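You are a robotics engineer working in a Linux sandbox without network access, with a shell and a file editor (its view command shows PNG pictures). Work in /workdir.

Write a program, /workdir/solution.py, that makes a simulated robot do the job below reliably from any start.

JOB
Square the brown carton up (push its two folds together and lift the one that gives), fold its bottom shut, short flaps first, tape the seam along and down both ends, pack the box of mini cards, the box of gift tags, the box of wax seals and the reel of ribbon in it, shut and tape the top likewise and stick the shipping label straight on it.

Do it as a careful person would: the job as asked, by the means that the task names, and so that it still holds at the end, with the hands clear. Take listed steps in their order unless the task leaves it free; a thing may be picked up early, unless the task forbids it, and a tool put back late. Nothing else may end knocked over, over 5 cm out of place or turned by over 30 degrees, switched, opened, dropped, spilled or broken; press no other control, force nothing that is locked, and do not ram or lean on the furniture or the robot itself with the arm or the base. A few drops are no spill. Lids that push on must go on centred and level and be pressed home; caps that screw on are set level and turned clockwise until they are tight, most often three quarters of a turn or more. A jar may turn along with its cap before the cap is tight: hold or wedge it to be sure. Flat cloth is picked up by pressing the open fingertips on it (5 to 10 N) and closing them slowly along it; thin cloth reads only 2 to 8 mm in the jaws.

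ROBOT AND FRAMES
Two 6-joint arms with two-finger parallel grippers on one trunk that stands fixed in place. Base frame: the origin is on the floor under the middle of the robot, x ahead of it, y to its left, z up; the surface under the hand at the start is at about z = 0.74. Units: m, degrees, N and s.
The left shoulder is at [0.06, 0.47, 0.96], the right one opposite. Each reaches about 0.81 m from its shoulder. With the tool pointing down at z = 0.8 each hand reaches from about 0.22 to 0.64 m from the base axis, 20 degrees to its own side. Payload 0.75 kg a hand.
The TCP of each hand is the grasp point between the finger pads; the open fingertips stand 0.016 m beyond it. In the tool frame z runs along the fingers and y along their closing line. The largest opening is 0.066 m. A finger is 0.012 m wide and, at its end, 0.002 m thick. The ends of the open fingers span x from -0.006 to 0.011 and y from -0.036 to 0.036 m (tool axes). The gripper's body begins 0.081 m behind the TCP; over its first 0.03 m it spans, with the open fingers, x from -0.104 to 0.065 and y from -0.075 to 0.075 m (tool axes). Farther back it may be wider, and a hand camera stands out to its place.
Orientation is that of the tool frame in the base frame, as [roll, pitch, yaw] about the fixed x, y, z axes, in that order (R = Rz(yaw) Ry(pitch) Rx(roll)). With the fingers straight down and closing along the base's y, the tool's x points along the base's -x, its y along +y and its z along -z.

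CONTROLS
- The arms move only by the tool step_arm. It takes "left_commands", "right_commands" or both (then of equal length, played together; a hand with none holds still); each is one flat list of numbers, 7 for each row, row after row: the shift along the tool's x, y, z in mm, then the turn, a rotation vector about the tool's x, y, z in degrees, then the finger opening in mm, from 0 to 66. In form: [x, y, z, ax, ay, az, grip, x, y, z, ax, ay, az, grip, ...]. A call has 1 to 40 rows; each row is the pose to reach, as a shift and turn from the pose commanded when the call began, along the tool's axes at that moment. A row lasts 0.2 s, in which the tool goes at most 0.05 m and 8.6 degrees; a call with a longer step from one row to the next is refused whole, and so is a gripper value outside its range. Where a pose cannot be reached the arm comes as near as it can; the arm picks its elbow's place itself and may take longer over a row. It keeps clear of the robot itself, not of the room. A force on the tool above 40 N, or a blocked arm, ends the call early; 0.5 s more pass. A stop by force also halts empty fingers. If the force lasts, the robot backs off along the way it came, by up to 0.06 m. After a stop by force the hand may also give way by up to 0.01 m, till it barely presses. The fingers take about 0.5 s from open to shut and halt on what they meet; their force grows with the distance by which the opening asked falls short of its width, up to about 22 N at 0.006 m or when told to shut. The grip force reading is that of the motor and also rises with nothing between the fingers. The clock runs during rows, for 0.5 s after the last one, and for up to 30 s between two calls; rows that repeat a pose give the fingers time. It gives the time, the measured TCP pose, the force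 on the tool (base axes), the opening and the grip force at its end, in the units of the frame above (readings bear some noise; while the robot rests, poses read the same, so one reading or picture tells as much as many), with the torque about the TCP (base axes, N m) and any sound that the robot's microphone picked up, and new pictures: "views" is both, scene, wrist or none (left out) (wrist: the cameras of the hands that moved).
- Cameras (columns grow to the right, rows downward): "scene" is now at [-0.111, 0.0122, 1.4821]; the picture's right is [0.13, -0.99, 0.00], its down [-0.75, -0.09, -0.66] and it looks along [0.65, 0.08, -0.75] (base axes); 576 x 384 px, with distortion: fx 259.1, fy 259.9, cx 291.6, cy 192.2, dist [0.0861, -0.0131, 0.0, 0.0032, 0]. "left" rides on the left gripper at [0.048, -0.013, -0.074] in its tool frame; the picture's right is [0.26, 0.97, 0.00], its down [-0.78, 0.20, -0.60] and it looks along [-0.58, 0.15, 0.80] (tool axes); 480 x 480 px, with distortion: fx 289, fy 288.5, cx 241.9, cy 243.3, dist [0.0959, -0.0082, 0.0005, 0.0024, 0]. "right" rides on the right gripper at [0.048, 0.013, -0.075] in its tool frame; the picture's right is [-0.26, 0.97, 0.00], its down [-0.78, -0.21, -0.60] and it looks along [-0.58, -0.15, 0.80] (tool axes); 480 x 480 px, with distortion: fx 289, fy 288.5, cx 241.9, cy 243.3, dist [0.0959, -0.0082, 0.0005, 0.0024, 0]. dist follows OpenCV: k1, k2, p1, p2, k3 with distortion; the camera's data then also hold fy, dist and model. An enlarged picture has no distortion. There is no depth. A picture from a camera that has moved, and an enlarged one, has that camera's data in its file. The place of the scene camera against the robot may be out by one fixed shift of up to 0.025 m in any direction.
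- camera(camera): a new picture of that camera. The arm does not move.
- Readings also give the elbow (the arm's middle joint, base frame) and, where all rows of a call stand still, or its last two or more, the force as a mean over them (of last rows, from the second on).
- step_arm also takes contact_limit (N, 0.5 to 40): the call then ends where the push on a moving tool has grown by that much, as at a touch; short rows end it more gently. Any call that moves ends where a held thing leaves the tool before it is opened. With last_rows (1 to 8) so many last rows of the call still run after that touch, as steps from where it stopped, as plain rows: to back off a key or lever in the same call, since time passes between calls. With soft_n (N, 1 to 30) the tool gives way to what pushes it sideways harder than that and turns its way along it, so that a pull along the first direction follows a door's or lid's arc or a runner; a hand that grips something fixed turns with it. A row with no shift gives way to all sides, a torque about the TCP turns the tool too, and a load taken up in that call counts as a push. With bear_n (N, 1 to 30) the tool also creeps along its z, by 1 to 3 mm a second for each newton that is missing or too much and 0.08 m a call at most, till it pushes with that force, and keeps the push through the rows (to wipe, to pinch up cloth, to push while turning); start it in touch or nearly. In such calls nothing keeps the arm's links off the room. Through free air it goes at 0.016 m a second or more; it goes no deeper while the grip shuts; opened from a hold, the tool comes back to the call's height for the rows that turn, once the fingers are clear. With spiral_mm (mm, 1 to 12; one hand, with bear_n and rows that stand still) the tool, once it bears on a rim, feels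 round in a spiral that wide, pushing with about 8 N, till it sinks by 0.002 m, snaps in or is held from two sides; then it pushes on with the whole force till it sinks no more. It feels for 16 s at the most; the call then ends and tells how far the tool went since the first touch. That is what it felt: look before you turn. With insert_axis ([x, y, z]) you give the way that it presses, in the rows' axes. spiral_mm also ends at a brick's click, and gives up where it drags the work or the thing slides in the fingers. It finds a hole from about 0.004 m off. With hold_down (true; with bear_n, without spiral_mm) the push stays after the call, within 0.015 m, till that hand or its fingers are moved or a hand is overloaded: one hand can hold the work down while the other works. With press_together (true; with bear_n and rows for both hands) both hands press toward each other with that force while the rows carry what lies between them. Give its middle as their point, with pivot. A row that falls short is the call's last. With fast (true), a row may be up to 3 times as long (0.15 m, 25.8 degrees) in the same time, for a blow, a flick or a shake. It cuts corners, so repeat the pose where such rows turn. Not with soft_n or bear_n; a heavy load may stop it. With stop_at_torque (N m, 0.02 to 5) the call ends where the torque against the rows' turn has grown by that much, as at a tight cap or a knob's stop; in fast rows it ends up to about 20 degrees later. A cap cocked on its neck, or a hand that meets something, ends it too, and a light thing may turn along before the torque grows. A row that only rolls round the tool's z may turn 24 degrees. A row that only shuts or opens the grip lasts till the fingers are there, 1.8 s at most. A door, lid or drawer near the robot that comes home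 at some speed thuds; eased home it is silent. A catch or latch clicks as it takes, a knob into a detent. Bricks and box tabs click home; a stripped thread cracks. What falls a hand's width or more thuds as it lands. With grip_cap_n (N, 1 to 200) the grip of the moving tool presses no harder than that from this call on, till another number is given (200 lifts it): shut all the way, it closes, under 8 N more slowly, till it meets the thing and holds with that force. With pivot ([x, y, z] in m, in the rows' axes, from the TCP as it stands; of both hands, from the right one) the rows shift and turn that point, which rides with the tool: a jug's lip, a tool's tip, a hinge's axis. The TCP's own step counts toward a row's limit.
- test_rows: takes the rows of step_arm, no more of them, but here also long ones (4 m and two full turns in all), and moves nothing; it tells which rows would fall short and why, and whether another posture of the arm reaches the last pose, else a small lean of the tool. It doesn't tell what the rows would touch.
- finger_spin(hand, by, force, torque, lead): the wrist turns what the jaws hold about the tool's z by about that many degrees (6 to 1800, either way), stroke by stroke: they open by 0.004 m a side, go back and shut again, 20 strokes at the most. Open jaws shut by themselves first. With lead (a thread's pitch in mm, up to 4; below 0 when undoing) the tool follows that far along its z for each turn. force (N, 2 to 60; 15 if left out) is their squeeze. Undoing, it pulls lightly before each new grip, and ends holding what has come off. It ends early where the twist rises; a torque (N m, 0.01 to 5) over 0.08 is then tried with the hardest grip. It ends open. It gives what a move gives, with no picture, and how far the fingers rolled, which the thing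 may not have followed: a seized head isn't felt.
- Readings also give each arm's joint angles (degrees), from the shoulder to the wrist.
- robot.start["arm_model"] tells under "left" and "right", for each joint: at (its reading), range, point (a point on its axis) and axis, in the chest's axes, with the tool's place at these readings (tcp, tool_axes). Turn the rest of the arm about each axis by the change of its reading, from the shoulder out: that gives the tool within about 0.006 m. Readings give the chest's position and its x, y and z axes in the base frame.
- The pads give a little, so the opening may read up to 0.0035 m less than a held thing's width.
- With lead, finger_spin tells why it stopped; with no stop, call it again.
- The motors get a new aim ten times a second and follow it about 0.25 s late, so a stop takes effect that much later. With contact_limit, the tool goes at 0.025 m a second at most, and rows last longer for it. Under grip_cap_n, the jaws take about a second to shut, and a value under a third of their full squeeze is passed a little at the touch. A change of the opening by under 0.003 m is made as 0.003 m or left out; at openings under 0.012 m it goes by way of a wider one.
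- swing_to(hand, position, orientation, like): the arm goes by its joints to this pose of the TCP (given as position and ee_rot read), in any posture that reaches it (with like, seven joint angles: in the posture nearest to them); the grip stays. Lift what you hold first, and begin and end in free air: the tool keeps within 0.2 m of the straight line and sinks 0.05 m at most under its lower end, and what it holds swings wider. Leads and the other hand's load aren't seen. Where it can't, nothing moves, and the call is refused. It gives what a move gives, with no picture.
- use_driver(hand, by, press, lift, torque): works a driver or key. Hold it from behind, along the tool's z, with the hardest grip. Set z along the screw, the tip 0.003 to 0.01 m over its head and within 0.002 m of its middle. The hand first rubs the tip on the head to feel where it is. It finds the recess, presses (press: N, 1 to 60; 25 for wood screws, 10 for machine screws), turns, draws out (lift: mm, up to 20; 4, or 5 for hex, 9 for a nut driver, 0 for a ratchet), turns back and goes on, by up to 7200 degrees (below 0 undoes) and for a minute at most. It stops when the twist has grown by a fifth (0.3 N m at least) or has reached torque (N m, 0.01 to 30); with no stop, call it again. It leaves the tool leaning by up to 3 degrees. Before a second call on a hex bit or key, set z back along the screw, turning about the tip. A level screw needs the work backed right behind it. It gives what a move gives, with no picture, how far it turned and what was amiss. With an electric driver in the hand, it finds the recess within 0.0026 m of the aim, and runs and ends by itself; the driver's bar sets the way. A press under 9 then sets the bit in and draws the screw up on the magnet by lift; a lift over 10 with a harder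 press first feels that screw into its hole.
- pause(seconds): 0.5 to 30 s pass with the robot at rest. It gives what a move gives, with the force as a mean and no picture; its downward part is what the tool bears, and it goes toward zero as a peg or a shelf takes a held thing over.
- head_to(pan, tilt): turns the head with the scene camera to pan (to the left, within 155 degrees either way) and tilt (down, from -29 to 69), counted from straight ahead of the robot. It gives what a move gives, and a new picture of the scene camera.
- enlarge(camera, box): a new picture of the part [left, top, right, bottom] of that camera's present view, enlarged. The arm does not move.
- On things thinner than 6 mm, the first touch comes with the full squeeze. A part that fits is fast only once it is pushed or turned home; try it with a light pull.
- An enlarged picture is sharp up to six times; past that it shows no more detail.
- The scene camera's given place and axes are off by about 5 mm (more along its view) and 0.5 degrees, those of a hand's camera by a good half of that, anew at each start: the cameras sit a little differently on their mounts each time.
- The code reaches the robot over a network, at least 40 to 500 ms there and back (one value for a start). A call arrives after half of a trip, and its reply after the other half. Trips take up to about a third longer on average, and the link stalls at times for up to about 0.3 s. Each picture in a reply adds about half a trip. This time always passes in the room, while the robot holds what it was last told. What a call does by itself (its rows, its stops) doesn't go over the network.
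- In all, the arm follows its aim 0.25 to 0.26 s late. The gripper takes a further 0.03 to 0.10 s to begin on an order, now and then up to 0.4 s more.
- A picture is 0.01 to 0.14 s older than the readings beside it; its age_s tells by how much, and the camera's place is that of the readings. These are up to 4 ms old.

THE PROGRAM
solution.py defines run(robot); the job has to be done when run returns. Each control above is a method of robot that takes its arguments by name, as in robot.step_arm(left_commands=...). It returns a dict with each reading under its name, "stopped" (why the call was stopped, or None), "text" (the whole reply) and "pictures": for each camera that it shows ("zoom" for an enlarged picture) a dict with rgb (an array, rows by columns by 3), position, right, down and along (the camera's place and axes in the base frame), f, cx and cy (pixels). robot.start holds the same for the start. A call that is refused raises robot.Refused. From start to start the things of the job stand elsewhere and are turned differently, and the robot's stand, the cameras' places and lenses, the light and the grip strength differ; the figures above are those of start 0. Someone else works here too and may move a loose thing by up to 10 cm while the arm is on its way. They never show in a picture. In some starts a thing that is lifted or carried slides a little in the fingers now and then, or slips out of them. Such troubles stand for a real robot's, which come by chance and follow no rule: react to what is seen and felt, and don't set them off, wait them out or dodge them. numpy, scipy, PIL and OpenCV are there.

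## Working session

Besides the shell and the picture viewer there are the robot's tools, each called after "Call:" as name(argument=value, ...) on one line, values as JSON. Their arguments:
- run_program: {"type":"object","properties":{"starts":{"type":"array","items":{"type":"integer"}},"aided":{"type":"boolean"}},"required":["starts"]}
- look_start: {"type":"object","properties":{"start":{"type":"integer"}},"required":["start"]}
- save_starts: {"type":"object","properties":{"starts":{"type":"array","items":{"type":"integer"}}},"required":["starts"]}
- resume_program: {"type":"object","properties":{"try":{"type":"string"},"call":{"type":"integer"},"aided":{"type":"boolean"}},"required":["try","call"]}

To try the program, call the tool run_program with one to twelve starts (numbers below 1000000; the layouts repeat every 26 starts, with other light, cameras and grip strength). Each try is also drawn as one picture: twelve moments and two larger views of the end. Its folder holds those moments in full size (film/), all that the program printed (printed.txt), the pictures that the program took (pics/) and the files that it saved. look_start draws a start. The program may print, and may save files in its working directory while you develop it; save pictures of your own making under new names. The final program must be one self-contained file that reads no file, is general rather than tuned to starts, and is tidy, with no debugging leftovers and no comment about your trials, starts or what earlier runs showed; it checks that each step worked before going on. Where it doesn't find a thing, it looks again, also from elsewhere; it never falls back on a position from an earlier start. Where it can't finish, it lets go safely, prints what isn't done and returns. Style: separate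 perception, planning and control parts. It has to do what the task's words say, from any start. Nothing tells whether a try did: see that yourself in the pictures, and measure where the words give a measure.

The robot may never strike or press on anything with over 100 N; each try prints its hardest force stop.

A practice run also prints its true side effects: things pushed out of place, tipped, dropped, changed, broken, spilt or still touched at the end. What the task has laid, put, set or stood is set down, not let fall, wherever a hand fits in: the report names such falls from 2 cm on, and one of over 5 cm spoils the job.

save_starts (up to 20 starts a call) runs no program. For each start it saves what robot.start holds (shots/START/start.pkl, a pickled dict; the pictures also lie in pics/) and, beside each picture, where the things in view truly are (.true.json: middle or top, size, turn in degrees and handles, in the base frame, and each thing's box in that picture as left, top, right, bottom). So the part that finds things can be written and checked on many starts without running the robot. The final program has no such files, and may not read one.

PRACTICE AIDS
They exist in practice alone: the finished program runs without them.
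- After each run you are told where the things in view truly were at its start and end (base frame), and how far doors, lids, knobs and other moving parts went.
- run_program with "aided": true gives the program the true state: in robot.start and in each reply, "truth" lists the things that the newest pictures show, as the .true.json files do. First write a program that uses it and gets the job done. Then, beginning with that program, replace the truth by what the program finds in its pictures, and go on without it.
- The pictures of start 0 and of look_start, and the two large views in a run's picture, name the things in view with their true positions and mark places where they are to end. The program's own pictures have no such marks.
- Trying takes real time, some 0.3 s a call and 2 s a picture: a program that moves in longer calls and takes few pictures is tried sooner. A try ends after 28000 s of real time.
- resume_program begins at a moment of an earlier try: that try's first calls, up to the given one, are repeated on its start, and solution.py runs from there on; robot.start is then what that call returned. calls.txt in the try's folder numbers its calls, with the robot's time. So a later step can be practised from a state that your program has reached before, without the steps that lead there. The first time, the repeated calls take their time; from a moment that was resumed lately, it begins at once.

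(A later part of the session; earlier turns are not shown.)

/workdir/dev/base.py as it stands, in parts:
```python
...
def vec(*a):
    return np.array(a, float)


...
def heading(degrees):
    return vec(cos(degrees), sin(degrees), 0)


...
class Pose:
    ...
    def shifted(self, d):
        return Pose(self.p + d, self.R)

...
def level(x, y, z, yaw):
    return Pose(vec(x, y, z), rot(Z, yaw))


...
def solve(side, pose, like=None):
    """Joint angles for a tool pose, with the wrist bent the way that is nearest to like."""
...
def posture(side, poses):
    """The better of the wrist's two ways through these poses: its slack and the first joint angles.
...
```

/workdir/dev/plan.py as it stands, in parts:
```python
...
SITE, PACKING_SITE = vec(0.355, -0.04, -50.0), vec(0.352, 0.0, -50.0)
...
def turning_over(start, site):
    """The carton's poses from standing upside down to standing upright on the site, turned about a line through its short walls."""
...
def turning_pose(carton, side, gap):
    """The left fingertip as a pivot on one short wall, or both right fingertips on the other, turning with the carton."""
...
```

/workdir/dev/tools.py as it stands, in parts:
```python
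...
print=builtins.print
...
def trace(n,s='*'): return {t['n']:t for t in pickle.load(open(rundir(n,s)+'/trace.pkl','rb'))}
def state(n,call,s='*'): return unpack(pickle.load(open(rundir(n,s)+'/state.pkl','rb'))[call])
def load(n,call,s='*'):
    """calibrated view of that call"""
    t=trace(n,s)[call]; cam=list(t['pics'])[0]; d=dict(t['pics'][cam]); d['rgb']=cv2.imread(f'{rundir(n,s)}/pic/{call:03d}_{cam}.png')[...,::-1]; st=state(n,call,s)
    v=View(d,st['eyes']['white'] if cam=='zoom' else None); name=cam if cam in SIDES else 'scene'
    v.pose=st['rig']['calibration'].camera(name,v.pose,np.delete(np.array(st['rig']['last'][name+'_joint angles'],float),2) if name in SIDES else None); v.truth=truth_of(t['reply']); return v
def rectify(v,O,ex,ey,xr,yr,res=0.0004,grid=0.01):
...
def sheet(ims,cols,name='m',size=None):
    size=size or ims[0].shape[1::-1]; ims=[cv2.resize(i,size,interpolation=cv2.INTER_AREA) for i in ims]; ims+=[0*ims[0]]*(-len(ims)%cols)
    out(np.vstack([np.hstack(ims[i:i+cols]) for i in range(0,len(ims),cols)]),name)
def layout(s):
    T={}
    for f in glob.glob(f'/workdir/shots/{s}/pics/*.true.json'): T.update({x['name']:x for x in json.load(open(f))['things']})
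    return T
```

```bash
cd /workdir && cat dev/dbg.py
```

```text
import os, json, pickle, builtins, warnings, time, traceback, copyreg, io
warnings.filterwarnings('ignore')
np.set_printoptions(precision=4,suppress=True,linewidth=200)
def print(*a,**k):
    with open('log.txt','a') as f: builtins.print(*a,file=f)
def truth_of(reply):
    return {t['name']: t for t in (reply.get('truth') or [])}
def f3(v): return np.round(np.asarray(v,float),4).tolist()
def mm(v): return np.round(1000*np.asarray(v,float),1).tolist()
def pack(o):
    if callable(o): return None
    if isinstance(o,dict): return {k:pack(v) for k,v in o.items()}
    if type(o) in (list,tuple): return type(o)(pack(v) for v in o)
    if isinstance(o,View): return {'__c':'View','K':o.K,'dist':o.dist,'pose':pack(o.pose),'shape':o.light.shape}
    if hasattr(o,'__dict__'): return {'__c':type(o).__name__,**pack(o.__dict__)}
    return o.copy() if isinstance(o,np.ndarray) else o
def unpack(o):
    if isinstance(o,dict):
        d={k:unpack(v) for k,v in o.items() if k!='__c'}
        if '__c' not in o: return d
        if o['__c']=='function': return None
        c=globals()[o['__c']]; n=c.__new__(c); n.__dict__.update(d)
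        if c is View: n.light=np.zeros(d['shape'],np.float32)
        return n
    return type(o)(unpack(v) for v in o) if type(o) in (list,tuple) else o
class DRig(Rig):
    """Rig with logging, and with its state saved at each call so that tries can be resumed."""
    def __init__(self, robot):
        super().__init__(robot)
        os.makedirs('pic',exist_ok=True); self.trace=[]; self.n=0; self.truth=truth_of(robot.start); self.states={}; self.fresh=self.truth
    def resume(self,run,call):
        S=pickle.load(open(f'/workdir/runs/{run}/state.pkl','rb')); self.states={k:v for k,v in S.items() if k<=call}
        st=unpack(S[call]); self.n=call; self.truth={**st['truth'],**self.truth}
        self.__dict__.update(st['rig']); self.job.__dict__.update(st['job']); self.job.eyes.__dict__.update(st['eyes'])
    def snap(self):
        J=self.job
        self.states[self.n]=pack(dict(rig={k:getattr(self,k) for k in ('arm','grip','calibration','heard')}|{'last':{k:v for k,v in self.last.items() if k not in('pictures','truth','arm_model')}},truth=self.truth,
            job={k:v for k,v in J.__dict__.items() if k not in('rig','eyes')},eyes={k:v for k,v in J.eyes.__dict__.items() if k!='rig'}))
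    def dump(self,say=True):
        self.snap(); pickle.dump(self.states,open('state.pkl','wb')); pickle.dump(self.trace,open('trace.pkl','wb'))
        if self.trace and say: print('wall',round(self.trace[-1]['wall']-self.trace[0]['wall']),'s, sim',self.last['t'],'calls',self.n)
    def call(self,name,**a):
        self.snap()
        try: r=super().call(name,**a)
        except Refusal as e: self.n+=1; print(f'  #{self.n} {name} REFUSED',str(e)[:150]); raise
        self.n+=1
        self.truth.update(truth_of(r))
        extra=[l for l in r['text'].split('\n') if not l.startswith(('left_','right_','chest','head pan','t:'))]
        extra=[l[:110] for l in extra if l!='taken' and 'joints allow' not in l and not l.startswith(('stops so far','stopped in'))]
        self.trace.append(dict(n=self.n,name=name,args=a,reply={k:v for k,v in r.items() if k!='pictures'},wall=time.time()))
        for c,p in (r.get('pictures') or {}).items():
            cv2.imwrite(f'pic/{self.n:03d}_{c}.png',p['rgb'][...,::-1]); self.trace[-1].setdefault('pics',{})[c]={k:v for k,v in p.items() if k!='rgb'}
        if r.get('truth'): self.fresh=truth_of(r)
        if (extra and name!='enlarge') or r.get('stopped'): print(f'  #{self.n} {name} stopped={str(r.get("stopped"))[:90]} {extra}')
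        return r
    def play(self,tracks,**o):
        for s,t in tracks.items():
            over=max(norm(reach_of(s,P)) for P,_ in t)-STRETCH
            if over>0.002: print(f'  !! #{self.n+1} {s} beyond reach by {over:.3f}')
        return super().play(tracks,**o)
    def show(self,tag='',sides=('left','right')):
        for s in sides:
            m=self.pose(s); c=self.goal(s)
            print(f'#{self.n} {tag} {s[0]} tip={f3(m@TIP)} err={mm(m@TIP-c@TIP)} rerr={np.round(rotvec(m.R@c.R.T),1).tolist()} w={self.width(s)} gf={self.last[s+"_gripper_force"]} q={self.joints(s).round().astype(int).tolist()}')
    def parts(self,tag=''):
        T=self.fresh; c=T.get('brown carton',{})
        print(f'#{self.n}',tag,'carton',c.get('centre'),c.get('yaw'),c.get('tilt'),' '.join(f"{''.join(w[0] for w in k[13:].split()[:2]).replace('bb','Bb').replace('bt','Bt')}={t['now']}" for k,t in sorted(T.items()) if 'now' in t and (t['now']>2 or t['now']<-2)))
    def look(self,P,radius,tag=None):
        v=self.job.eyes.close_up(np.asarray(P,float),radius)
        if tag is not None: self.parts(tag)
        return v
def experiment(fn,resume=None):
    def run(robot):
        g=DRig(robot); g.job=Job(g)
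        if resume: g.resume(*resume)
        try: fn(g,g.job)
        except Exception: print(traceback.format_exc()[-900:])
        finally: g.dump()
    return run
def true_carton(g):
    """frame at the body's centre: x left->right wall, y toward the front wall, z toward the top"""
    T=g.fresh; c=T['brown carton']; F=np.array(c['centre'])
    ax=lambda n: unit(T['brown carton '+n]['axis']) if 'brown carton '+n in T else None
    ez=None
    for n,s in (('left wall',-1),('back wall',-1),('right wall',-1)):
        if ax(n) is not None: ez=s*ax(n); break
    ex=None
    for n,s in (('back bottom flap',1),('front bottom flap',-1),('back top flap',-1),('front top flap',1)):
        if ax(n) is not None: ex=s*ax(n); break
    if ex is None: ex=heading(c['yaw'])
    ex=unit(ex-ez*(ex@ez)); ey=np.cross(ez,ex)
    w=[T['brown carton '+n]['now'] for n in ('left wall','right wall') if 'brown carton '+n in T] or [180-T['brown carton back wall']['now']]
    a=np.radians(w[0])
    return Pose(F-0.0715*np.sin(a)*ey+0.07*np.cos(a)*ex,np.column_stack([ex,ey,ez])),w[0]
def note(J,tag,x,share):
    g=J.rig
    try:
        C,w=true_carton(g); T=g.fresh; t=f3(T['brown carton']['centre'][:2] if tag=='lying' else C.p[:2])+[round(yaw_of(C),1),w]
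        t+=[f"{k.split()[2][0]}{k.split()[3][0]}={v['now']}" for k,v in sorted(T.items()) if 'flap' in k and abs(v['now'])>2]
    except Exception as e: t='no truth'
    print(f'#{g.n}',tag,f3(x[:2]),np.round(x[2:],1).tolist(),round(share,2),'TRUE',*t)

def true_gun(g,guess):
    t=g.fresh['blue tape gun']; c=np.array(t['centre']); h=np.array(t['handles'][0]); tilt=t.get('tilt') or 0
    def f(x):
        R=from_rotvec(x)@guess.R
        return np.concatenate([(R@HANDLE-(h-c))/0.0005,[(np.degrees(np.arccos(np.clip(R[2,2],-1,1)))-tilt)/0.4],x/15])
    return Pose(c,from_rotvec(least_squares(f,np.zeros(3)).x)@guess.R)
def gun_note(g,tag,psi=40):
    T=g.pose('right')
    if 'blue tape gun' not in g.fresh: print(f'#{g.n}',tag,'gun not in view'); return
    G=true_gun(g,T@grip_on_gun(psi).inv()); M=G.inv()@T
    print(f'#{g.n}',tag,'tcp in gun',mm(M.p),'psi',round(np.degrees(np.arctan2(M.R[2,2],M.R[0,2])),1),'y',np.round(M.R[:,1],2).tolist(),'roller',f3(G@ROLLER),'w',g.width('right'))
    return G
def tape_note(J,tag,s=0.0,radius=0.19):
    g=J.rig; T=g.pose('right'); G0=T@J.grip.inv(); g.look((J.rim.p+G0.p)/2,radius)
    o=f'#{g.n} {tag} kin roller {mm(J.rim.inv()@(G0@ROLLER)-CARD*Z)} w {g.width("right")} F {(J.rim.R.T@g.force("right")).round(0).tolist()}'
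    try:
        C,w=true_carton(g); top=level(*C.p[:2],J.rim.p[2]+CARD,yaw_of(C)); o+=f' carton {mm(C.p[:2])} {yaw_of(C):.1f}'
        o+=' '+' '.join(f"{k.split()[2][0]}{k.split()[3][0]}={v['now']}" for k,v in sorted(g.fresh.items()) if 'flap' in k and k.split()[2] in('front','back'))
        G=top.inv()@true_gun(g,G0); o+=f' TRUE roller {mm(G@ROLLER)} beta {np.degrees(np.arcsin(-G.R[0,0])):.1f} side {np.degrees(np.arcsin(G.R[2,2])):.1f} turn {bearing(G.R[:,2])-90+(90-w)*(-1 if J.upright else 1):.1f}'
    except Exception as e: o+=' ?'+str(e)
    print(o,g.heard[-40:]); g.heard=''
def peek(g,J,s=0.103):
    P=J.rim@vec(s,0,-0.04); R=pointing(58,yaw_of(J.rim)+150,0)
    g.swing('right',camera_on('right',P,R,0.2)); g.call('pause',seconds=0.5); J.eyes.hand('right'); J.park('right')

def goods_note(J):
    g=J.rig
    print(' in rim:',*[f"{n.split()[-1]} {mm(J.rim.inv()@np.array(t['centre'])+0.103*Z)} yaw {wrap(t['yaw']-yaw_of(J.rim),180):.0f} tilt {t.get('tilt')};" for n,t in g.fresh.items() if n in GOODS])

def label_note(J,tag=''):
    g=J.rig; g.look(J.rim.p,0.14)
    t=g.fresh.get('shipping label')
    try:
        C,w=true_carton(g); top=level(*C.p[:2],J.rim.p[2]+CARD,yaw_of(C))
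        print(f'#{g.n}',tag,'label in top',mm(top.inv()@np.array(t['centre'])),'yaw',round(wrap(t['yaw']+90-yaw_of(C),180),1),'tilt',t['tilt'],t['foot_top_z'])
    except Exception as e: print(f'#{g.n}',tag,'label: no truth')
def whole(g,J,first=None,last=None):
    steps=J.steps(); names=[n for n,_ in steps]
    for name,step in steps[names.index(first) if first else 0:names.index(last)+1 if last else None]:
        print(f'=== {name} from call {g.n} t={g.last["t"]}'); step(); g.dump(False)
```

```bash
cd /workdir && cat > /tmp/t.py <<'E'
exec(open('/workdir/dev/tools.py').read())
T=trace(87,9)
for n in range(222,231):
    r=T[n]['reply']; print(n,T[n]['name'],np.round(r['right_joint angles']),np.round(r['left_joint angles']))
print(T[230]['reply']['text'][:600])
for yaw in (-44.5,-50,-56):
    poses=turning_over(vec(0.369,-0.035,yaw),PACKING_SITE)
    way=[turning_pose(poses[0],'right',0.04).shifted(0.1*Z)]+[turning_pose(p,'right',-0.012) for p in poses]
    sl,q=posture('right',way); print(yaw,sl)
    if yaw==-44.5:
      for p in way:
        q=solve('right',p,q); print(np.round(q))
E
python3 /tmp/t.py
```

```text
222 swing_to [ 13. -30.   0. 111.   4.  98.   1.] [  54.    0.    0.  124. -127.  -24.  107.]
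223 step_arm [ 13. -30.   0. 111.   4.  98.   1.] [ 54.  18.   0. 124. -84. -21.  60.]
224 swing_to [ 20.  53.   0.  39.  51. 108.  74.] [ 54.  18.   0. 124. -82. -21.  58.]
225 step_arm [23. 56.  0. 53. 50. 92. 63.] [ 54.  18.   0. 124. -82. -21.  58.]
226 step_arm [23. 56.  0. 53. 50. 92. 63.] [ 54.  18.   0. 124. -82. -21.  58.]
227 step_arm [23. 55.  0. 53. 50. 92. 63.] [ 54.  17.   0. 124. -81. -21.  58.]
228 step_arm [24. 52.  0. 58. 50. 88. 63.] [ 54.  21.   0. 119. -89. -21.  65.]
229 step_arm [ 22.  38.   0. 116. 115.  77. 125.] [  33.   30.    0.   93. -131.  -66.   68.]
230 step_arm [ 29.  24.   0. 124. 119.  43. 174.] [  33.   33.    0.   95. -129.  -63.   64.]
t: 422.6
left_position: [0.3644, 0.1085, 0.8498]
left_ee_rot: [-178.3, 43.8, 59.9]
left_force: [4.8, 9.7, 5.4]
left_ft_torque: [0.28, 0.14, -0.4]
left_grip_width: 0.0
left_gripper_force: 16.3
left_joint angles: [32.9, 33.3, 0.0, 94.6, -129.3, -63.4, 63.6]
left_elbow: [0.24, 0.3539, 1.1779]
right_position: [0.4126, -0.1363, 0.8699]
right_ee_rot: [-129.1, 45.8, -49.6]
right_force: [0.4, -14.2, -9.0]
right_ft_torque: [0.18, -0.05, 0.3]
right_grip_width: 0.0658
right_gripper_force: 0.0
right_joint angles: [29.3, 23.7, 0.0, 123.8, 119.3, 42.8, 174.4]
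right_elbow: [0.2128, -0.384, 1.211]
right hand 
-44.5 -1.6206794068154409
[  22.   53.   39. -133. -107. -107.]
[  27.   53.   58. -133.  -90. -118.]
[  27.   51.   57. -133.  -92. -115.]
[  30.   24.  106. -113.  -51. -114.]
[  28.   27.  101. -117.  -59. -103.]
[  27.   30.   96. -117.  -67.  -95.]
[  26.   34.   93. -115.  -74.  -89.]
[  24.   37.   91. -111.  -79.  -83.]
[  23.   40.   92. -105.  -83.  -79.]
[ 23.  42.  94. -99. -85. -74.]
[ 22.  43.  99. -92. -85. -70.]
[ 23.  42. 104. -84. -85. -66.]
[ 24.  41. 110. -76. -82. -62.]
[ 25.  38. 116. -69. -79. -56.]
[ 27.  35. 121. -62. -73. -49.]
[ 29.  32. 124. -58. -66. -41.]
[ 30.  28. 126. -57. -57. -30.]
[ 32.  25. 125. -61. -49. -16.]
[ 32.  24. 122. -71. -42.   2.]
[ 32.  24. 118. -85. -40.  24.]
[ 31.  26. 113. -99. -42.  44.]
[  30.   29.  107. -108.  -48.   59.]
[  31.   49.   68. -130.  -79.   63.]
[  31.   52.   68. -129.  -77.   61.]
-50 6.907002082126041
-56 14.565001654186148
```

```bash
cd /workdir && cat dev/find.py; cat dev/camera.py
```

```text
GOODS = {  # size, inset of the top's coloured border, hue, least colour strength
    'box of mini cards': (vec(0.095, 0.056, 0.034), 0.0078, 27, 0.16),
    'box of gift tags': (vec(0.085, 0.046, 0.028), 0.0065, -54, 0.12),
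    'box of wax seals': (vec(0.060, 0.050, 0.030), 0.0060, 178, 0.16),
    'reel of ribbon': (vec(0.054, 0.054, 0.028), 0.0035, -36, 0.55)}
REEL = 'reel of ribbon'
ROLL, HANDLE, ROLLER = vec(0.036, 0.0075, 0), vec(-0.089, -0.019, 0), vec(0.1415, -0.0505, 0)
GUN_HEIGHT, FEEDER_TOP = TABLE + 0.029, TABLE + 0.075


def ground_map(view, z, step, middle=(0.52, 0.0), half=(0.34, 0.66)):
    """The view as a map of the plane at height z: its points and their colours."""
    xs, ys = (m + np.arange(-h, h, step) for m, h in zip(middle, half))
    grid = np.stack(np.meshgrid(xs, ys, [z], indexing='ij'), -1)[:, :, 0]
    return grid, view.sample(view.colours, view.project(grid))


def bare_table(view):
    """A function that tells how far points lie inside the bare part of the table's top."""
    grid, colours = ground_map(view, TABLE, 0.004)
    _, labels, stats, _ = cv2.connectedComponentsWithStats(np.uint8(table_like(colours) > 0.3), connectivity=4)
    inside = 0.004 * cv2.distanceTransform(np.uint8(labels == 1 + stats[1:, cv2.CC_STAT_AREA].argmax()), cv2.DIST_L2, 3)
    return lambda points: map_coordinates(inside, ((points - grid[0, 0])[:, :2] / 0.004).T, order=1)


def oblong(length, width):
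    return lambda x, y: np.maximum(np.abs(x) - length / 2, np.abs(y) - width / 2)


def disc(radius):
    return lambda x, y: np.hypot(x, y) - radius


def best_match(grid, likeness, shape, ring, turns):
    """Where on a map a shape stands out most from the ring round it: the score and the pose."""
    step = grid[1, 0, 0] - grid[0, 0, 0]
    n = int(np.hypot(1 - shape(1.0, 0.0) + ring, 1 - shape(0.0, 1.0) + ring) / step) + 1
    x, y = np.mgrid[-n:n + 1, -n:n + 1] * step
    found = []
    for turn in turns:
        out = shape(x * cos(turn) + y * sin(turn), y * cos(turn) - x * sin(turn))
        inside = ramp(out, step / 2, -step / 2)
        around = (1 - inside) * ramp(out, ring + step / 2, ring - step / 2)
        inside = inside * (out > -1.5 * ring)
        score = cv2.filter2D(likeness.astype(np.float32), -1, inside / inside.sum() - around / around.sum(),
                             borderType=cv2.BORDER_REPLICATE)
        at = np.unravel_index(score.argmax(), score.shape)
        found.append((score[at], level(*grid[at], turn)))
    return max(found, key=lambda f: f[0])


def find_shape(view, z, likeness, shape, ring, turns, near=None):
    """A coarse search of the table, or of the place near, and a fine one."""
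    area = {} if near is None else dict(middle=near[:2], half=(0.17, 0.17))
    grid, colours = ground_map(view, z, 0.002, **area)
    _, pose = best_match(grid, likeness(colours), shape, ring, turns)
    grid, colours = ground_map(view, z, 0.0007, pose.p[:2], (0.075, 0.075))
    return best_match(grid, likeness(colours), shape, ring, yaw_of(pose) + np.arange(-4, 4.1, 1.0) if len(turns) > 1 else turns)


def find_good(view, name, floor=TABLE, near=None):
    """The score and the pose of the middle of a good's top."""
    size, border, hue, strength = GOODS[name]
    if name == REEL:
        return find_shape(view, floor + size[2], lambda c: hue_like(c, hue, strength), disc(size[0] / 2 - border), border, [0], near)
    return find_shape(view, floor + size[2], lambda c: -hue_like(c, hue, strength), oblong(*(size[:2] - 2 * border)), border,
                      np.arange(-90, 90, 6.0), near)


def find_label(view, near=None):
    """The score and the pose of the white label on its dark feeder, with x pointing from its free end to the other."""
    return max((find_shape(view, FEEDER_TOP, lambda c: ramp(np.nan_to_num(c[..., 0], nan=grey), grey - 0.15, grey + 0.15),
                           oblong(0.1, 0.06), 0.016 if near is None else 0.004, np.arange(-50, 51, 5.0), near)
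                for grey in (-0.4, -0.7, -1.0)), key=lambda f: f[0])


def find_gun(view, near=None):
    """The score and the pose of the lying tape gun, from the blue core of its roll and its blue handle."""
    def blue(colours):
        return hue_like(colours, 178, 0.4)

    score, core = find_shape(view, GUN_HEIGHT + 0.025, lambda c: (blue(c) - hue_like(c, 3, 0.45)) / 2, disc(0.0375), 0.012, [0], near)
    grid, colours = ground_map(view, GUN_HEIGHT, 0.001, core.p[:2], (0.24, 0.24))
    span = norm(grid[..., :2] - core.p[:2])
    count, labels, stats, centres = cv2.connectedComponentsWithStats(np.uint8((blue(colours) > 0.5) & (span > 0.085) & (span < 0.17)))
    if count < 2:
        return 0.0, core
    handle = grid[labels == 1 + stats[1:, cv2.CC_STAT_AREA].argmax()]
    out = np.median(span[labels == 1 + stats[1:, cv2.CC_STAT_AREA].argmax()])
    yaw = bearing(core.p - handle.mean(0)) - np.degrees(np.arcsin((ROLL - HANDLE)[1] / out))
    return score * min(1.0, len(handle) / 1500), level(*core.p[:2], GUN_HEIGHT, yaw) @ Pose(-ROLL)


def grip_on_gun(angle, along=-0.085, up=-0.005):
    """The hand on the gun's handle, in the gun's frame; the angle counts from the handle toward the roll's axis."""
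    return Pose(vec(along, HANDLE[1], up), tool_axes(vec(cos(angle), 0, sin(angle)), y=Y))


def fit_held_gun(view, hand):
    """How the gun sits between the fingers, from the outlines of its handle and roll: the score and the grip's numbers."""
    turns = np.arange(0, 360, 10)
    roll = np.array([ROLL + 0.055 * heading(a) + z * Z for a in turns for z in (-0.024, 0.024)])
    handle = HANDLE + np.array(list(itertools.product((-1, 1), repeat=3))) * (0.064, 0.0105, 0.015)
    blue, orange = hue_like(view.colours, 178, 0.3), hue_like(view.colours, 0, 0.75)
    hidden = ramp(view.light, -1.0, -1.4) * (1 - blue) * (1 - orange)
    parts = [(handle, np.cumsum(2 * blue - 1 + hidden, 1)), (roll, np.cumsum(2 * orange - 1 + blue + hidden, 1))]

    def score(grip):
        gun, total = hand @ grip_on_gun(*grip).inv(), 0.0
        for points, sums in parts:
            hull = cv2.convexHull(np.float32(view.project(gun @ points)))[:, 0].astype(float)
            step = np.roll(hull, -1, 0) - hull
            line = (hull[:, None] + np.linspace(0.01, 0.99, 50)[:, None] * step[:, None]) - (0.5, 0)
            total += map_coordinates(sums, (line[..., 1], line[..., 0]), order=1, mode='nearest').mean(1) @ step[:, 1]
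        return total / view.scale(gun.p) ** 2 / 0.013

    start, unit_step = vec(max(range(0, 100, 4), key=lambda angle: score((angle,))), -0.085, -0.005), vec(3, 0.006, 0.006)
    fit = minimize(lambda x: -score(start + x * unit_step), np.zeros(3), method='Nelder-Mead',
                   options=dict(initial_simplex=np.vstack([np.zeros(3), np.eye(3)]), xatol=0.02, fatol=1e-4))
    return -fit.fun, start + fit.x * unit_step


def flat_carton(x, y, yaw):
    """The flat carton with its middle there and its back wall toward yaw."""
    way = heading(yaw)
    return Carton(Pose(vec(x, y, TABLE + 0.0052), np.column_stack([way, -Z, np.cross(Z, way)])), 2.0)


def find_flat(view):
    """Middle and direction of the flat carton, to half a turn, or None."""
    grid, colours = ground_map(view, TABLE + 0.008, 0.006)
    score, pose = best_match(grid, card_like(colours) - table_like(colours), oblong(LONG + SHORT, DEEP + 2 * FLAP), 0.03,
                             np.arange(-90, 90, 5.0))
    return vec(*pose.p[:2], yaw_of(pose)) if score > 1.0 else None


def fit_flat(view, place):
    """Refines the flat carton's place, and tells its two ends apart by the slots between the upper flaps."""
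    def build(x):
        return flat_carton(*x).faces()

    def slots(x):
        across = np.concatenate([np.linspace(0.06, 0.11, 12), -np.linspace(0.06, 0.11, 12)])
        points = np.stack(np.meshgrid((SHORT - LONG) / 2 + np.linspace(-0.014, 0.014, 29), across, [0]), -1)[:, :, 0]
        light = view.sample(view.light, view.project(level(x[0], x[1], TABLE + 0.009, x[2]) @ points))
        return np.nanmedian(np.nanmedian(light, 1) - np.nanmin(light, 1))

    fits = [fit_faces([view], build, place + vec(0, 0, turn), (0.02, 0.02, 6)) for turn in (0, 180)]
    x, share = max(fits, key=lambda fit: slots(fit[0]))
    return vec(x[0], x[1], wrap(x[2])), share


def sight_flat(view, place):
    """Pairs points on the flat carton's edges, in its own frame, with the edges in a picture from an uncertain place."""
    carton = flat_carton(*place)

    def build(x):
        move = Pose(view.pose.p) @ nudge(x) @ Pose(-view.pose.p)
        return Carton(move @ carton.pose, carton.corner).faces()

    fits = [fit_faces([view], build, np.zeros(6), (0.02, 0.02, 0.02, 5, 5, 5), reaches)
            for reaches in ((0.04, 0.025, 0.015, 0.008, 0.004, 0.003), (0.02, 0.012, 0.007, 0.004, 0.003))]
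    x, share = max(fits, key=lambda fit: fit[1])
    use, normal, px, weight, scale = match_edges(view, build(x), 0.003)
    keep = weight > 0.2
    if share < 0.45 or keep.sum() < 30:
        return None
    return rim(Carton(Pose(np.zeros(3)), carton.corner).faces())[0][use][keep], normal[keep] / scale[keep, None], px[keep]


class Calibration:
    """The errors of the joints' zeros and of the cameras' mounts."""

    def __init__(self):
        self.zero = {s: np.zeros(6) for s in SIDES}
        self.mount = {camera: np.zeros(6) for camera in SIDES + ('scene',)}

    def correction(self, side, q):
        """The move from where a hand is read to where it is."""
        return chain(side, q + self.zero[side])[2] @ chain(side, q)[2].inv()

    def camera(self, name, pose, q):
        pose = pose @ nudge(self.mount[name])
        return self.correction(name, q) @ pose if name in SIDES else pose

    def fit(self, sights, place):
        """Sights are (camera, view, joints, edge pairs) of the flat carton. Returns its place and the typical miss."""
        zero, mount = vec(1.0, 0.5, 0.5, 3, 1.2, 3), vec(0.002, 0.002, 0.005, 0.3, 0.3, 0.3)
        spread = np.concatenate([zero, zero, mount, mount, (0.015, 0.015, 0.015, 0.5, 0.5, 0.5, 0.05, 0.05, 5)])

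        def misses(x):
            values = x * spread
            self.zero = dict(zip(SIDES, values[:12].reshape(2, 6)))
            self.mount = dict(zip(SIDES + ('scene',), values[12:30].reshape(3, 6)))
            carton, parts = flat_carton(*(place + values[30:])).pose, []
            for name, view, q, (points, normal, px) in sights:
                seen = view.pose @ self.camera(name, view.pose, q).inv() @ carton
                parts.append(((view.project(seen @ points) - px) * normal).sum(1) / 0.002)
            return np.concatenate(parts + [x])

        x = least_squares(misses, np.zeros(len(spread)), loss='soft_l1', f_scale=0.6, diff_step=None, max_nfev=25).x
        return place + (x * spread)[30:], 0.002 * np.median(np.abs(misses(x)[:-len(x)]))


def lying_carton(x, y, yaw, corner):
    """The opened carton lying on its front wall, whose middle is at x, y."""
    way = heading(yaw)
    middle = vec(x, y, TABLE + CARD) + SHORT / 2 * (cos(corner) * way + sin(corner) * Z)
    return Carton(Pose(middle, np.column_stack([way, -Z, np.cross(Z, way)])), corner)


def standing_carton(upright, x, y, yaw, corner, *flaps):
    """The carton on its shut bottom, or else upside down on its open flaps; flaps are the angles of the upper four."""
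    height = TABLE + DEEP / 2 + (CARD if upright else 0.0705)
    return Carton(level(x, y, height, yaw), corner, [90 * upright] * 4, flaps)


class View:
    """A picture with its camera; light, warm and tint are its colours, counted from the table's white."""

    def __init__(self, picture, white=None):
        self.rgb = np.asarray(picture['rgb'])
        axes = np.column_stack([picture['right'], picture['down'], picture['along']])
        self.pose = Pose(picture['position'], Rotation.from_matrix(axes).as_matrix())
        self.K = np.array([[picture['f'], 0, picture['cx']], [0, picture.get('fy', picture['f']), picture['cy']], [0, 0, 1]])
        self.dist = np.array(picture.get('dist', np.zeros(5)), float)
        r, g, b = cv2.split(np.log(cv2.GaussianBlur(self.rgb.astype(np.float32), (0, 0), 0.7) + 3))
        self.colours = np.dstack([(r + g + b) / 3, r - b, g - (r + b) / 2])
        self.white = self.table_white() if white is None else white
        self.colours -= self.white
        self.light, self.warm, self.tint = cv2.split(self.colours)

    def table_white(self):
        grid = np.stack(np.meshgrid(np.linspace(0.28, 0.7, 40), np.linspace(-0.45, 0.45, 60), [TABLE]), -1)
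        seen = self.sample(self.colours, self.project(grid.reshape(-1, 3)))
        seen = seen[np.isfinite(seen[:, 0])]
        return np.median(seen[seen[:, 0] >= np.percentile(seen[:, 0], 60)], 0) if len(seen) > 20 else np.float32([5.3, 0, 0])

    @staticmethod
    def sample(image, pixels):
        px = np.asarray(pixels, np.float32)
        where = (px[..., 1].ravel(), px[..., 0].ravel())
        planes = [map_coordinates(p, where, order=1, cval=np.nan) for p in np.moveaxis(np.atleast_3d(image), 2, 0)]
        return np.stack(planes, -1).reshape(px.shape[:-1] + image.shape[2:])

    def project(self, points):
        P = self.pose.inv() @ np.asarray(points, float)
        depth = np.maximum(P[..., 2], 1e-4)
        x, y = P[..., 0] / depth, P[..., 1] / depth
        k1, k2, p1, p2, k3 = self.dist
        r2 = np.minimum(x * x + y * y, 4.0)
        gain = 1 + r2 * (k1 + r2 * (k2 + r2 * k3))
        u = x * gain + 2 * p1 * x * y + p2 * (r2 + 2 * x * x)
        v = y * gain + p1 * (r2 + 2 * y * y) + 2 * p2 * x * y
        return np.stack([self.K[0, 0] * u + self.K[0, 2], self.K[1, 1] * v + self.K[1, 2]], -1)

    def rays(self, pixels):
        px = np.asarray(pixels, float)
        xy = cv2.undistortPoints(px.reshape(-1, 1, 2), self.K, self.dist).reshape(-1, 2)
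        d = np.column_stack([xy, np.ones(len(xy))]) @ self.pose.R.T
        return (d / np.linalg.norm(d, axis=1, keepdims=True)).reshape(px.shape[:-1] + (3,))

    def on_plane(self, pixels, point, normal=Z):
        d = self.rays(pixels)
        return self.pose.p + d * (((point - self.pose.p) @ normal) / (d @ normal))[..., None]

    def at_height(self, pixels, z):
        return self.on_plane(pixels, z * Z)

    def scale(self, points):
        """Pixels to the metre at these points."""
        return self.K[0, 0] / np.maximum((np.asarray(points) - self.pose.p) @ self.pose.R[:, 2], 0.02)


def card_like(colours):
    """How much each colour looks like brown card or the tape on it, from 0 to 1."""
    light, warm, tint = np.moveaxis(np.nan_to_num(colours), -1, 0)
    return ramp(warm, 0.12, 0.40) * ramp(np.abs(tint - 0.03), 0.16, 0.10) * ramp(light, -2.0, -1.6)


def table_like(colours):
    light, warm, tint = np.moveaxis(np.nan_to_num(colours, nan=-2), -1, 0)
    return ramp(np.abs(warm), 0.25, 0.12) * ramp(np.abs(tint), 0.12, 0.06) * ramp(light, -0.7, -0.4)


def hue_like(colours, hue, strength):
    """How much each colour is of this hue (degrees; red-brown 0, green 90, blue 180) and at least about this strong."""
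    light, warm, tint = np.moveaxis(np.nan_to_num(colours), -1, 0)
    off = np.abs(wrap(np.degrees(np.arctan2(1.155 * tint, warm)) - hue))
    return ramp(np.hypot(warm, 1.155 * tint), 0.5 * strength, 1.5 * strength) * ramp(off, 24, 14) * ramp(light, -2.2, -1.8)
```

```bash
cd /workdir && ls runs/087_start9/pic | tail -8; cat dev/mm.py | head -30; python3 dev/mm.py 2 1.0 87:9 219 221
```

```text
192_zoom.png
196_zoom.png
201_zoom.png
203_zoom.png
205_zoom.png
210_zoom.png
219_right.png
221_zoom.png
#!/usr/bin/env python3
"""mm.py cols scale run item... : montage of pictures of a run (items: call numbers or globs)"""
import sys,glob,os
sys.path.insert(0,'/workdir/dev')
from PIL import Image, ImageDraw
cols=int(sys.argv[1]); sc=float(sys.argv[2]); run=sys.argv[3]
d=sorted(glob.glob('/workdir/runs/*'))[-1] if run=='-' else sorted(glob.glob(f"/workdir/runs/{int(run.split(chr(58))[0]):03d}_start{(run.split(chr(58))+[chr(42)])[1]}"))[0]
ps=[]
allp=sorted(glob.glob(d+'/pic/*.png'))
for it in sys.argv[4:]:
    if it.isdigit(): ps+=sorted(glob.glob(f'{d}/pic/{int(it):03d}_*.png'))
    elif it[0]=='L': ps+=allp[-int(it[1:]):]
    elif '-' in it and it.replace('-','').isdigit():
        a,b=map(int,it.split('-')); ps+=[p for p in allp if a<=int(os.path.basename(p).split('_')[0])<=b]
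    else: ps+=sorted(glob.glob(f'{d}/{it}'))
if not ps: print("no pictures"); sys.exit()
ims=[Image.open(p).convert('RGB') for p in ps]
h=int(384*sc); w=int(576*sc)
if all(i.width==i.height for i in ims): w=h=int(480*sc)
ims=[i.resize((min(w,int(i.width*h/i.height)),min(h,int(i.height*w/i.width))),Image.LANCZOS) for i in ims]
M=Image.new('RGB',(w*cols,h*((len(ims)+cols-1)//cols)))
for k,i in enumerate(ims):
    M.paste(i,((k%cols)*w,(k//cols)*h)); ImageDraw.Draw(M).text(((k%cols)*w+3,(k//cols)*h+3),os.path.basename(ps[k]),fill=(255,0,0))
M.save('/workdir/out/m.png'); print(d,len(ims),M.size)
/workdir/runs/087_start9 2 (1152, 384)
```

View /workdir/out/m.png

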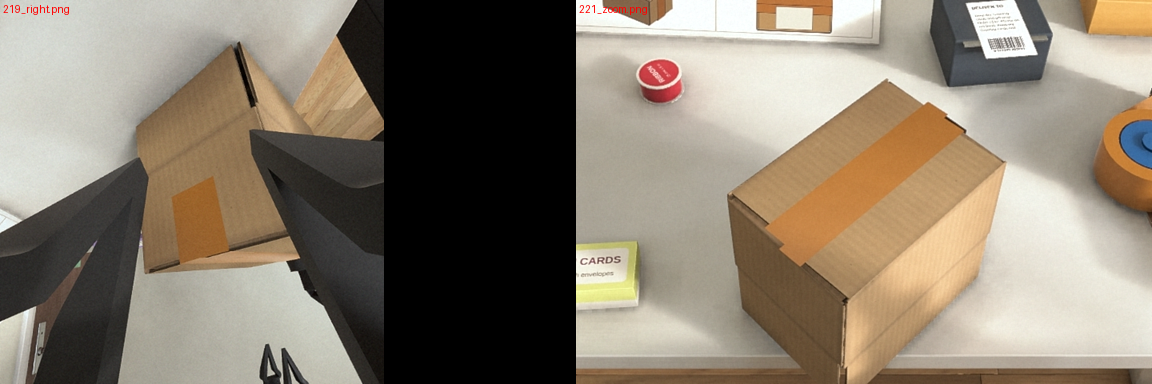

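```bash
cd /workdir && cat > /tmp/t.py <<'E'
exec(open('/workdir/dev/tools.py').read())
ims=[]
for n,s,calls in ((87,9,(221,)),):
  for c in calls:
    v=load(n,c,s); st=state(n,c,s); R=st['job']['rim']; w=st['job']['corner']; print(R,w)
    ex=R.R@heading(-w)
    ims.append(rectify(v,R@vec(-0.103,0,0),ex,Z,(-0.08,0.08),(-0.11,0.01),grid=0))
    im=cv2.resize(v.rgb[170:330,130:290],(400,400),interpolation=cv2.INTER_CUBIC); ims.append(im)
v=load(87,219,9)
ims.append(rectify(v,R@vec(0.103,0,0),ex,Z,(-0.08,0.08),(-0.11,0.01),grid=0))
sheet(ims,3)
E
python3 /tmp/t.py; grep -l "=== turn\|=== label\|tape2" runs/*/log.txt
```

```text
P([ 0.3692 -0.0354  0.9105] z[0. 0. 1.] x[ 0.713 -0.701  0.   ]) 92.4454367436536
runs/086_start0/log.txt
runs/087_start9/log.txt
```

View /workdir/out/m.png

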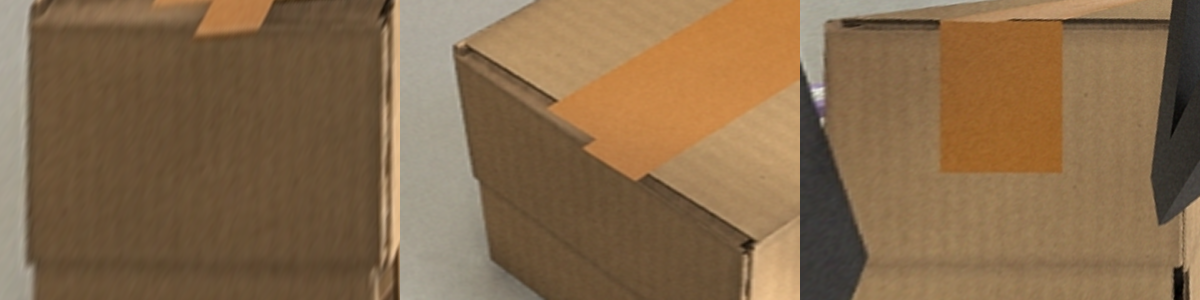

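```bash
cd /workdir && cat > /tmp/t.py <<'E'
exec(open('/workdir/dev/tools.py').read())
T=trace(87,9)
print([ (n,t['name'],list(t.get('pics',{}))) for n,t in T.items() if 168<n<193 and 'pics' in t])
for n in range(184,193):
    r=T[n]['reply']; print(n,T[n]['name'],r.get('right_joint angles'),r.get('right_grip_width'),r.get('right_gripper_force'),r.get('right_force'),r.get('right_ft_torque'))
v=load(87,170,9); t=v.truth['blue tape gun']; G=level(*t['centre'],t['yaw'])
ims=[rectify(v,G@vec(0,0,-0.027),G.R[:,0],G.R[:,1],(-0.17,0.19),(-0.1,0.14),res=0.0006)]
ims.append(load(87,188,9).rgb)
sheet(ims,2,size=(600,400))
E
python3 /tmp/t.py
```

```text
[(169, 'head_to', ['scene']), (170, 'enlarge', ['zoom']), (176, 'enlarge', ['zoom']), (181, 'enlarge', ['zoom']), (183, 'enlarge', ['zoom']), (188, 'enlarge', ['zoom']), (192, 'enlarge', ['zoom'])]
184 step_arm [75.1, 19.4, 0.0, 69.8, -19.3, 55.4, 43.6] 0.0218 21.0 [5.4, 23.6, 1.0] [-0.34, 0.15, -0.06]
185 step_arm [75.1, 17.7, 0.0, 70.1, -19.4, 54.1, 45.1] 0.0218 20.6 [5.5, 21.5, 2.5] [-0.46, 0.07, -0.07]
186 step_arm [75.1, 17.6, 0.0, 69.6, -19.0, 54.6, 45.0] 0.0218 20.8 [2.2, 2.0, -12.4] [0.2, -0.2, 0.11]
187 step_arm [67.5, 10.8, 0.0, 79.0, -12.3, 49.1, 37.9] 0.0232 20.8 [4.2, 22.2, 0.8] [0.12, 0.61, -0.09]
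188 enlarge None None None None None
189 step_arm [67.2, 11.2, 0.0, 70.3, -10.5, 56.2, 34.9] 0.0232 20.7 [-9.7, -12.1, -13.9] [0.83, 0.19, 0.04]
190 step_arm [69.4, 14.1, 0.0, 62.2, -11.7, 61.4, 30.6] 0.0217 21.1 [-5.4, -17.2, -14.0] [0.37, -0.07, 0.06]
191 step_arm [65.1, 8.0, 0.0, 71.2, -8.7, 56.4, 26.5] 0.0218 21.2 [3.6, 14.1, 12.2] [-0.38, 0.14, -0.13]
192 enlarge None None None None NoneTraceback (most recent call last):
  File "/tmp/t.py", line 6, in <module>
    v=load(87,170,9); t=v.truth['blue tape gun']; G=level(*t['centre'],t['yaw'])
                        ~~~~~~~^^^^^^^^^^^^^^^^^
KeyError: 'blue tape gun'
```

```bash
cd /workdir && cat > /tmp/t.py <<'E'
exec(open('/workdir/dev/tools.py').read())
v=load(87,170,9); t=layout(9)['blue tape gun']; G=level(*t['centre'],t['yaw'])
ims=[rectify(v,G@vec(0,0,-0.027),G.R[:,0],G.R[:,1],(-0.17,0.19),(-0.1,0.14),res=0.0006)]
ims.append(load(87,188,9).rgb)
sheet(ims,2,size=(600,400))
E
python3 /tmp/t.py
```

```text
Traceback (most recent call last):
  File "/tmp/t.py", line 2, in <module>
    v=load(87,170,9); t=layout(9)['blue tape gun']; G=level(*t['centre'],t['yaw'])
                        ~~~~~~~~~^^^^^^^^^^^^^^^^^
KeyError: 'blue tape gun'
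```

```bash
cd /workdir && cat > /tmp/t.py <<'E'
exec(open('/workdir/dev/tools.py').read())
v=load(87,170,9); G=state(87,180,9)['job']['gun_home']
ims=[rectify(v,G@vec(0,0,-0.027),G.R[:,0],G.R[:,1],(-0.17,0.19),(-0.1,0.14),res=0.0006)]
ims.append(load(87,188,9).rgb)
sheet(ims,2,size=(600,400))
E
python3 /tmp/t.py
```

```text
(no output)
```

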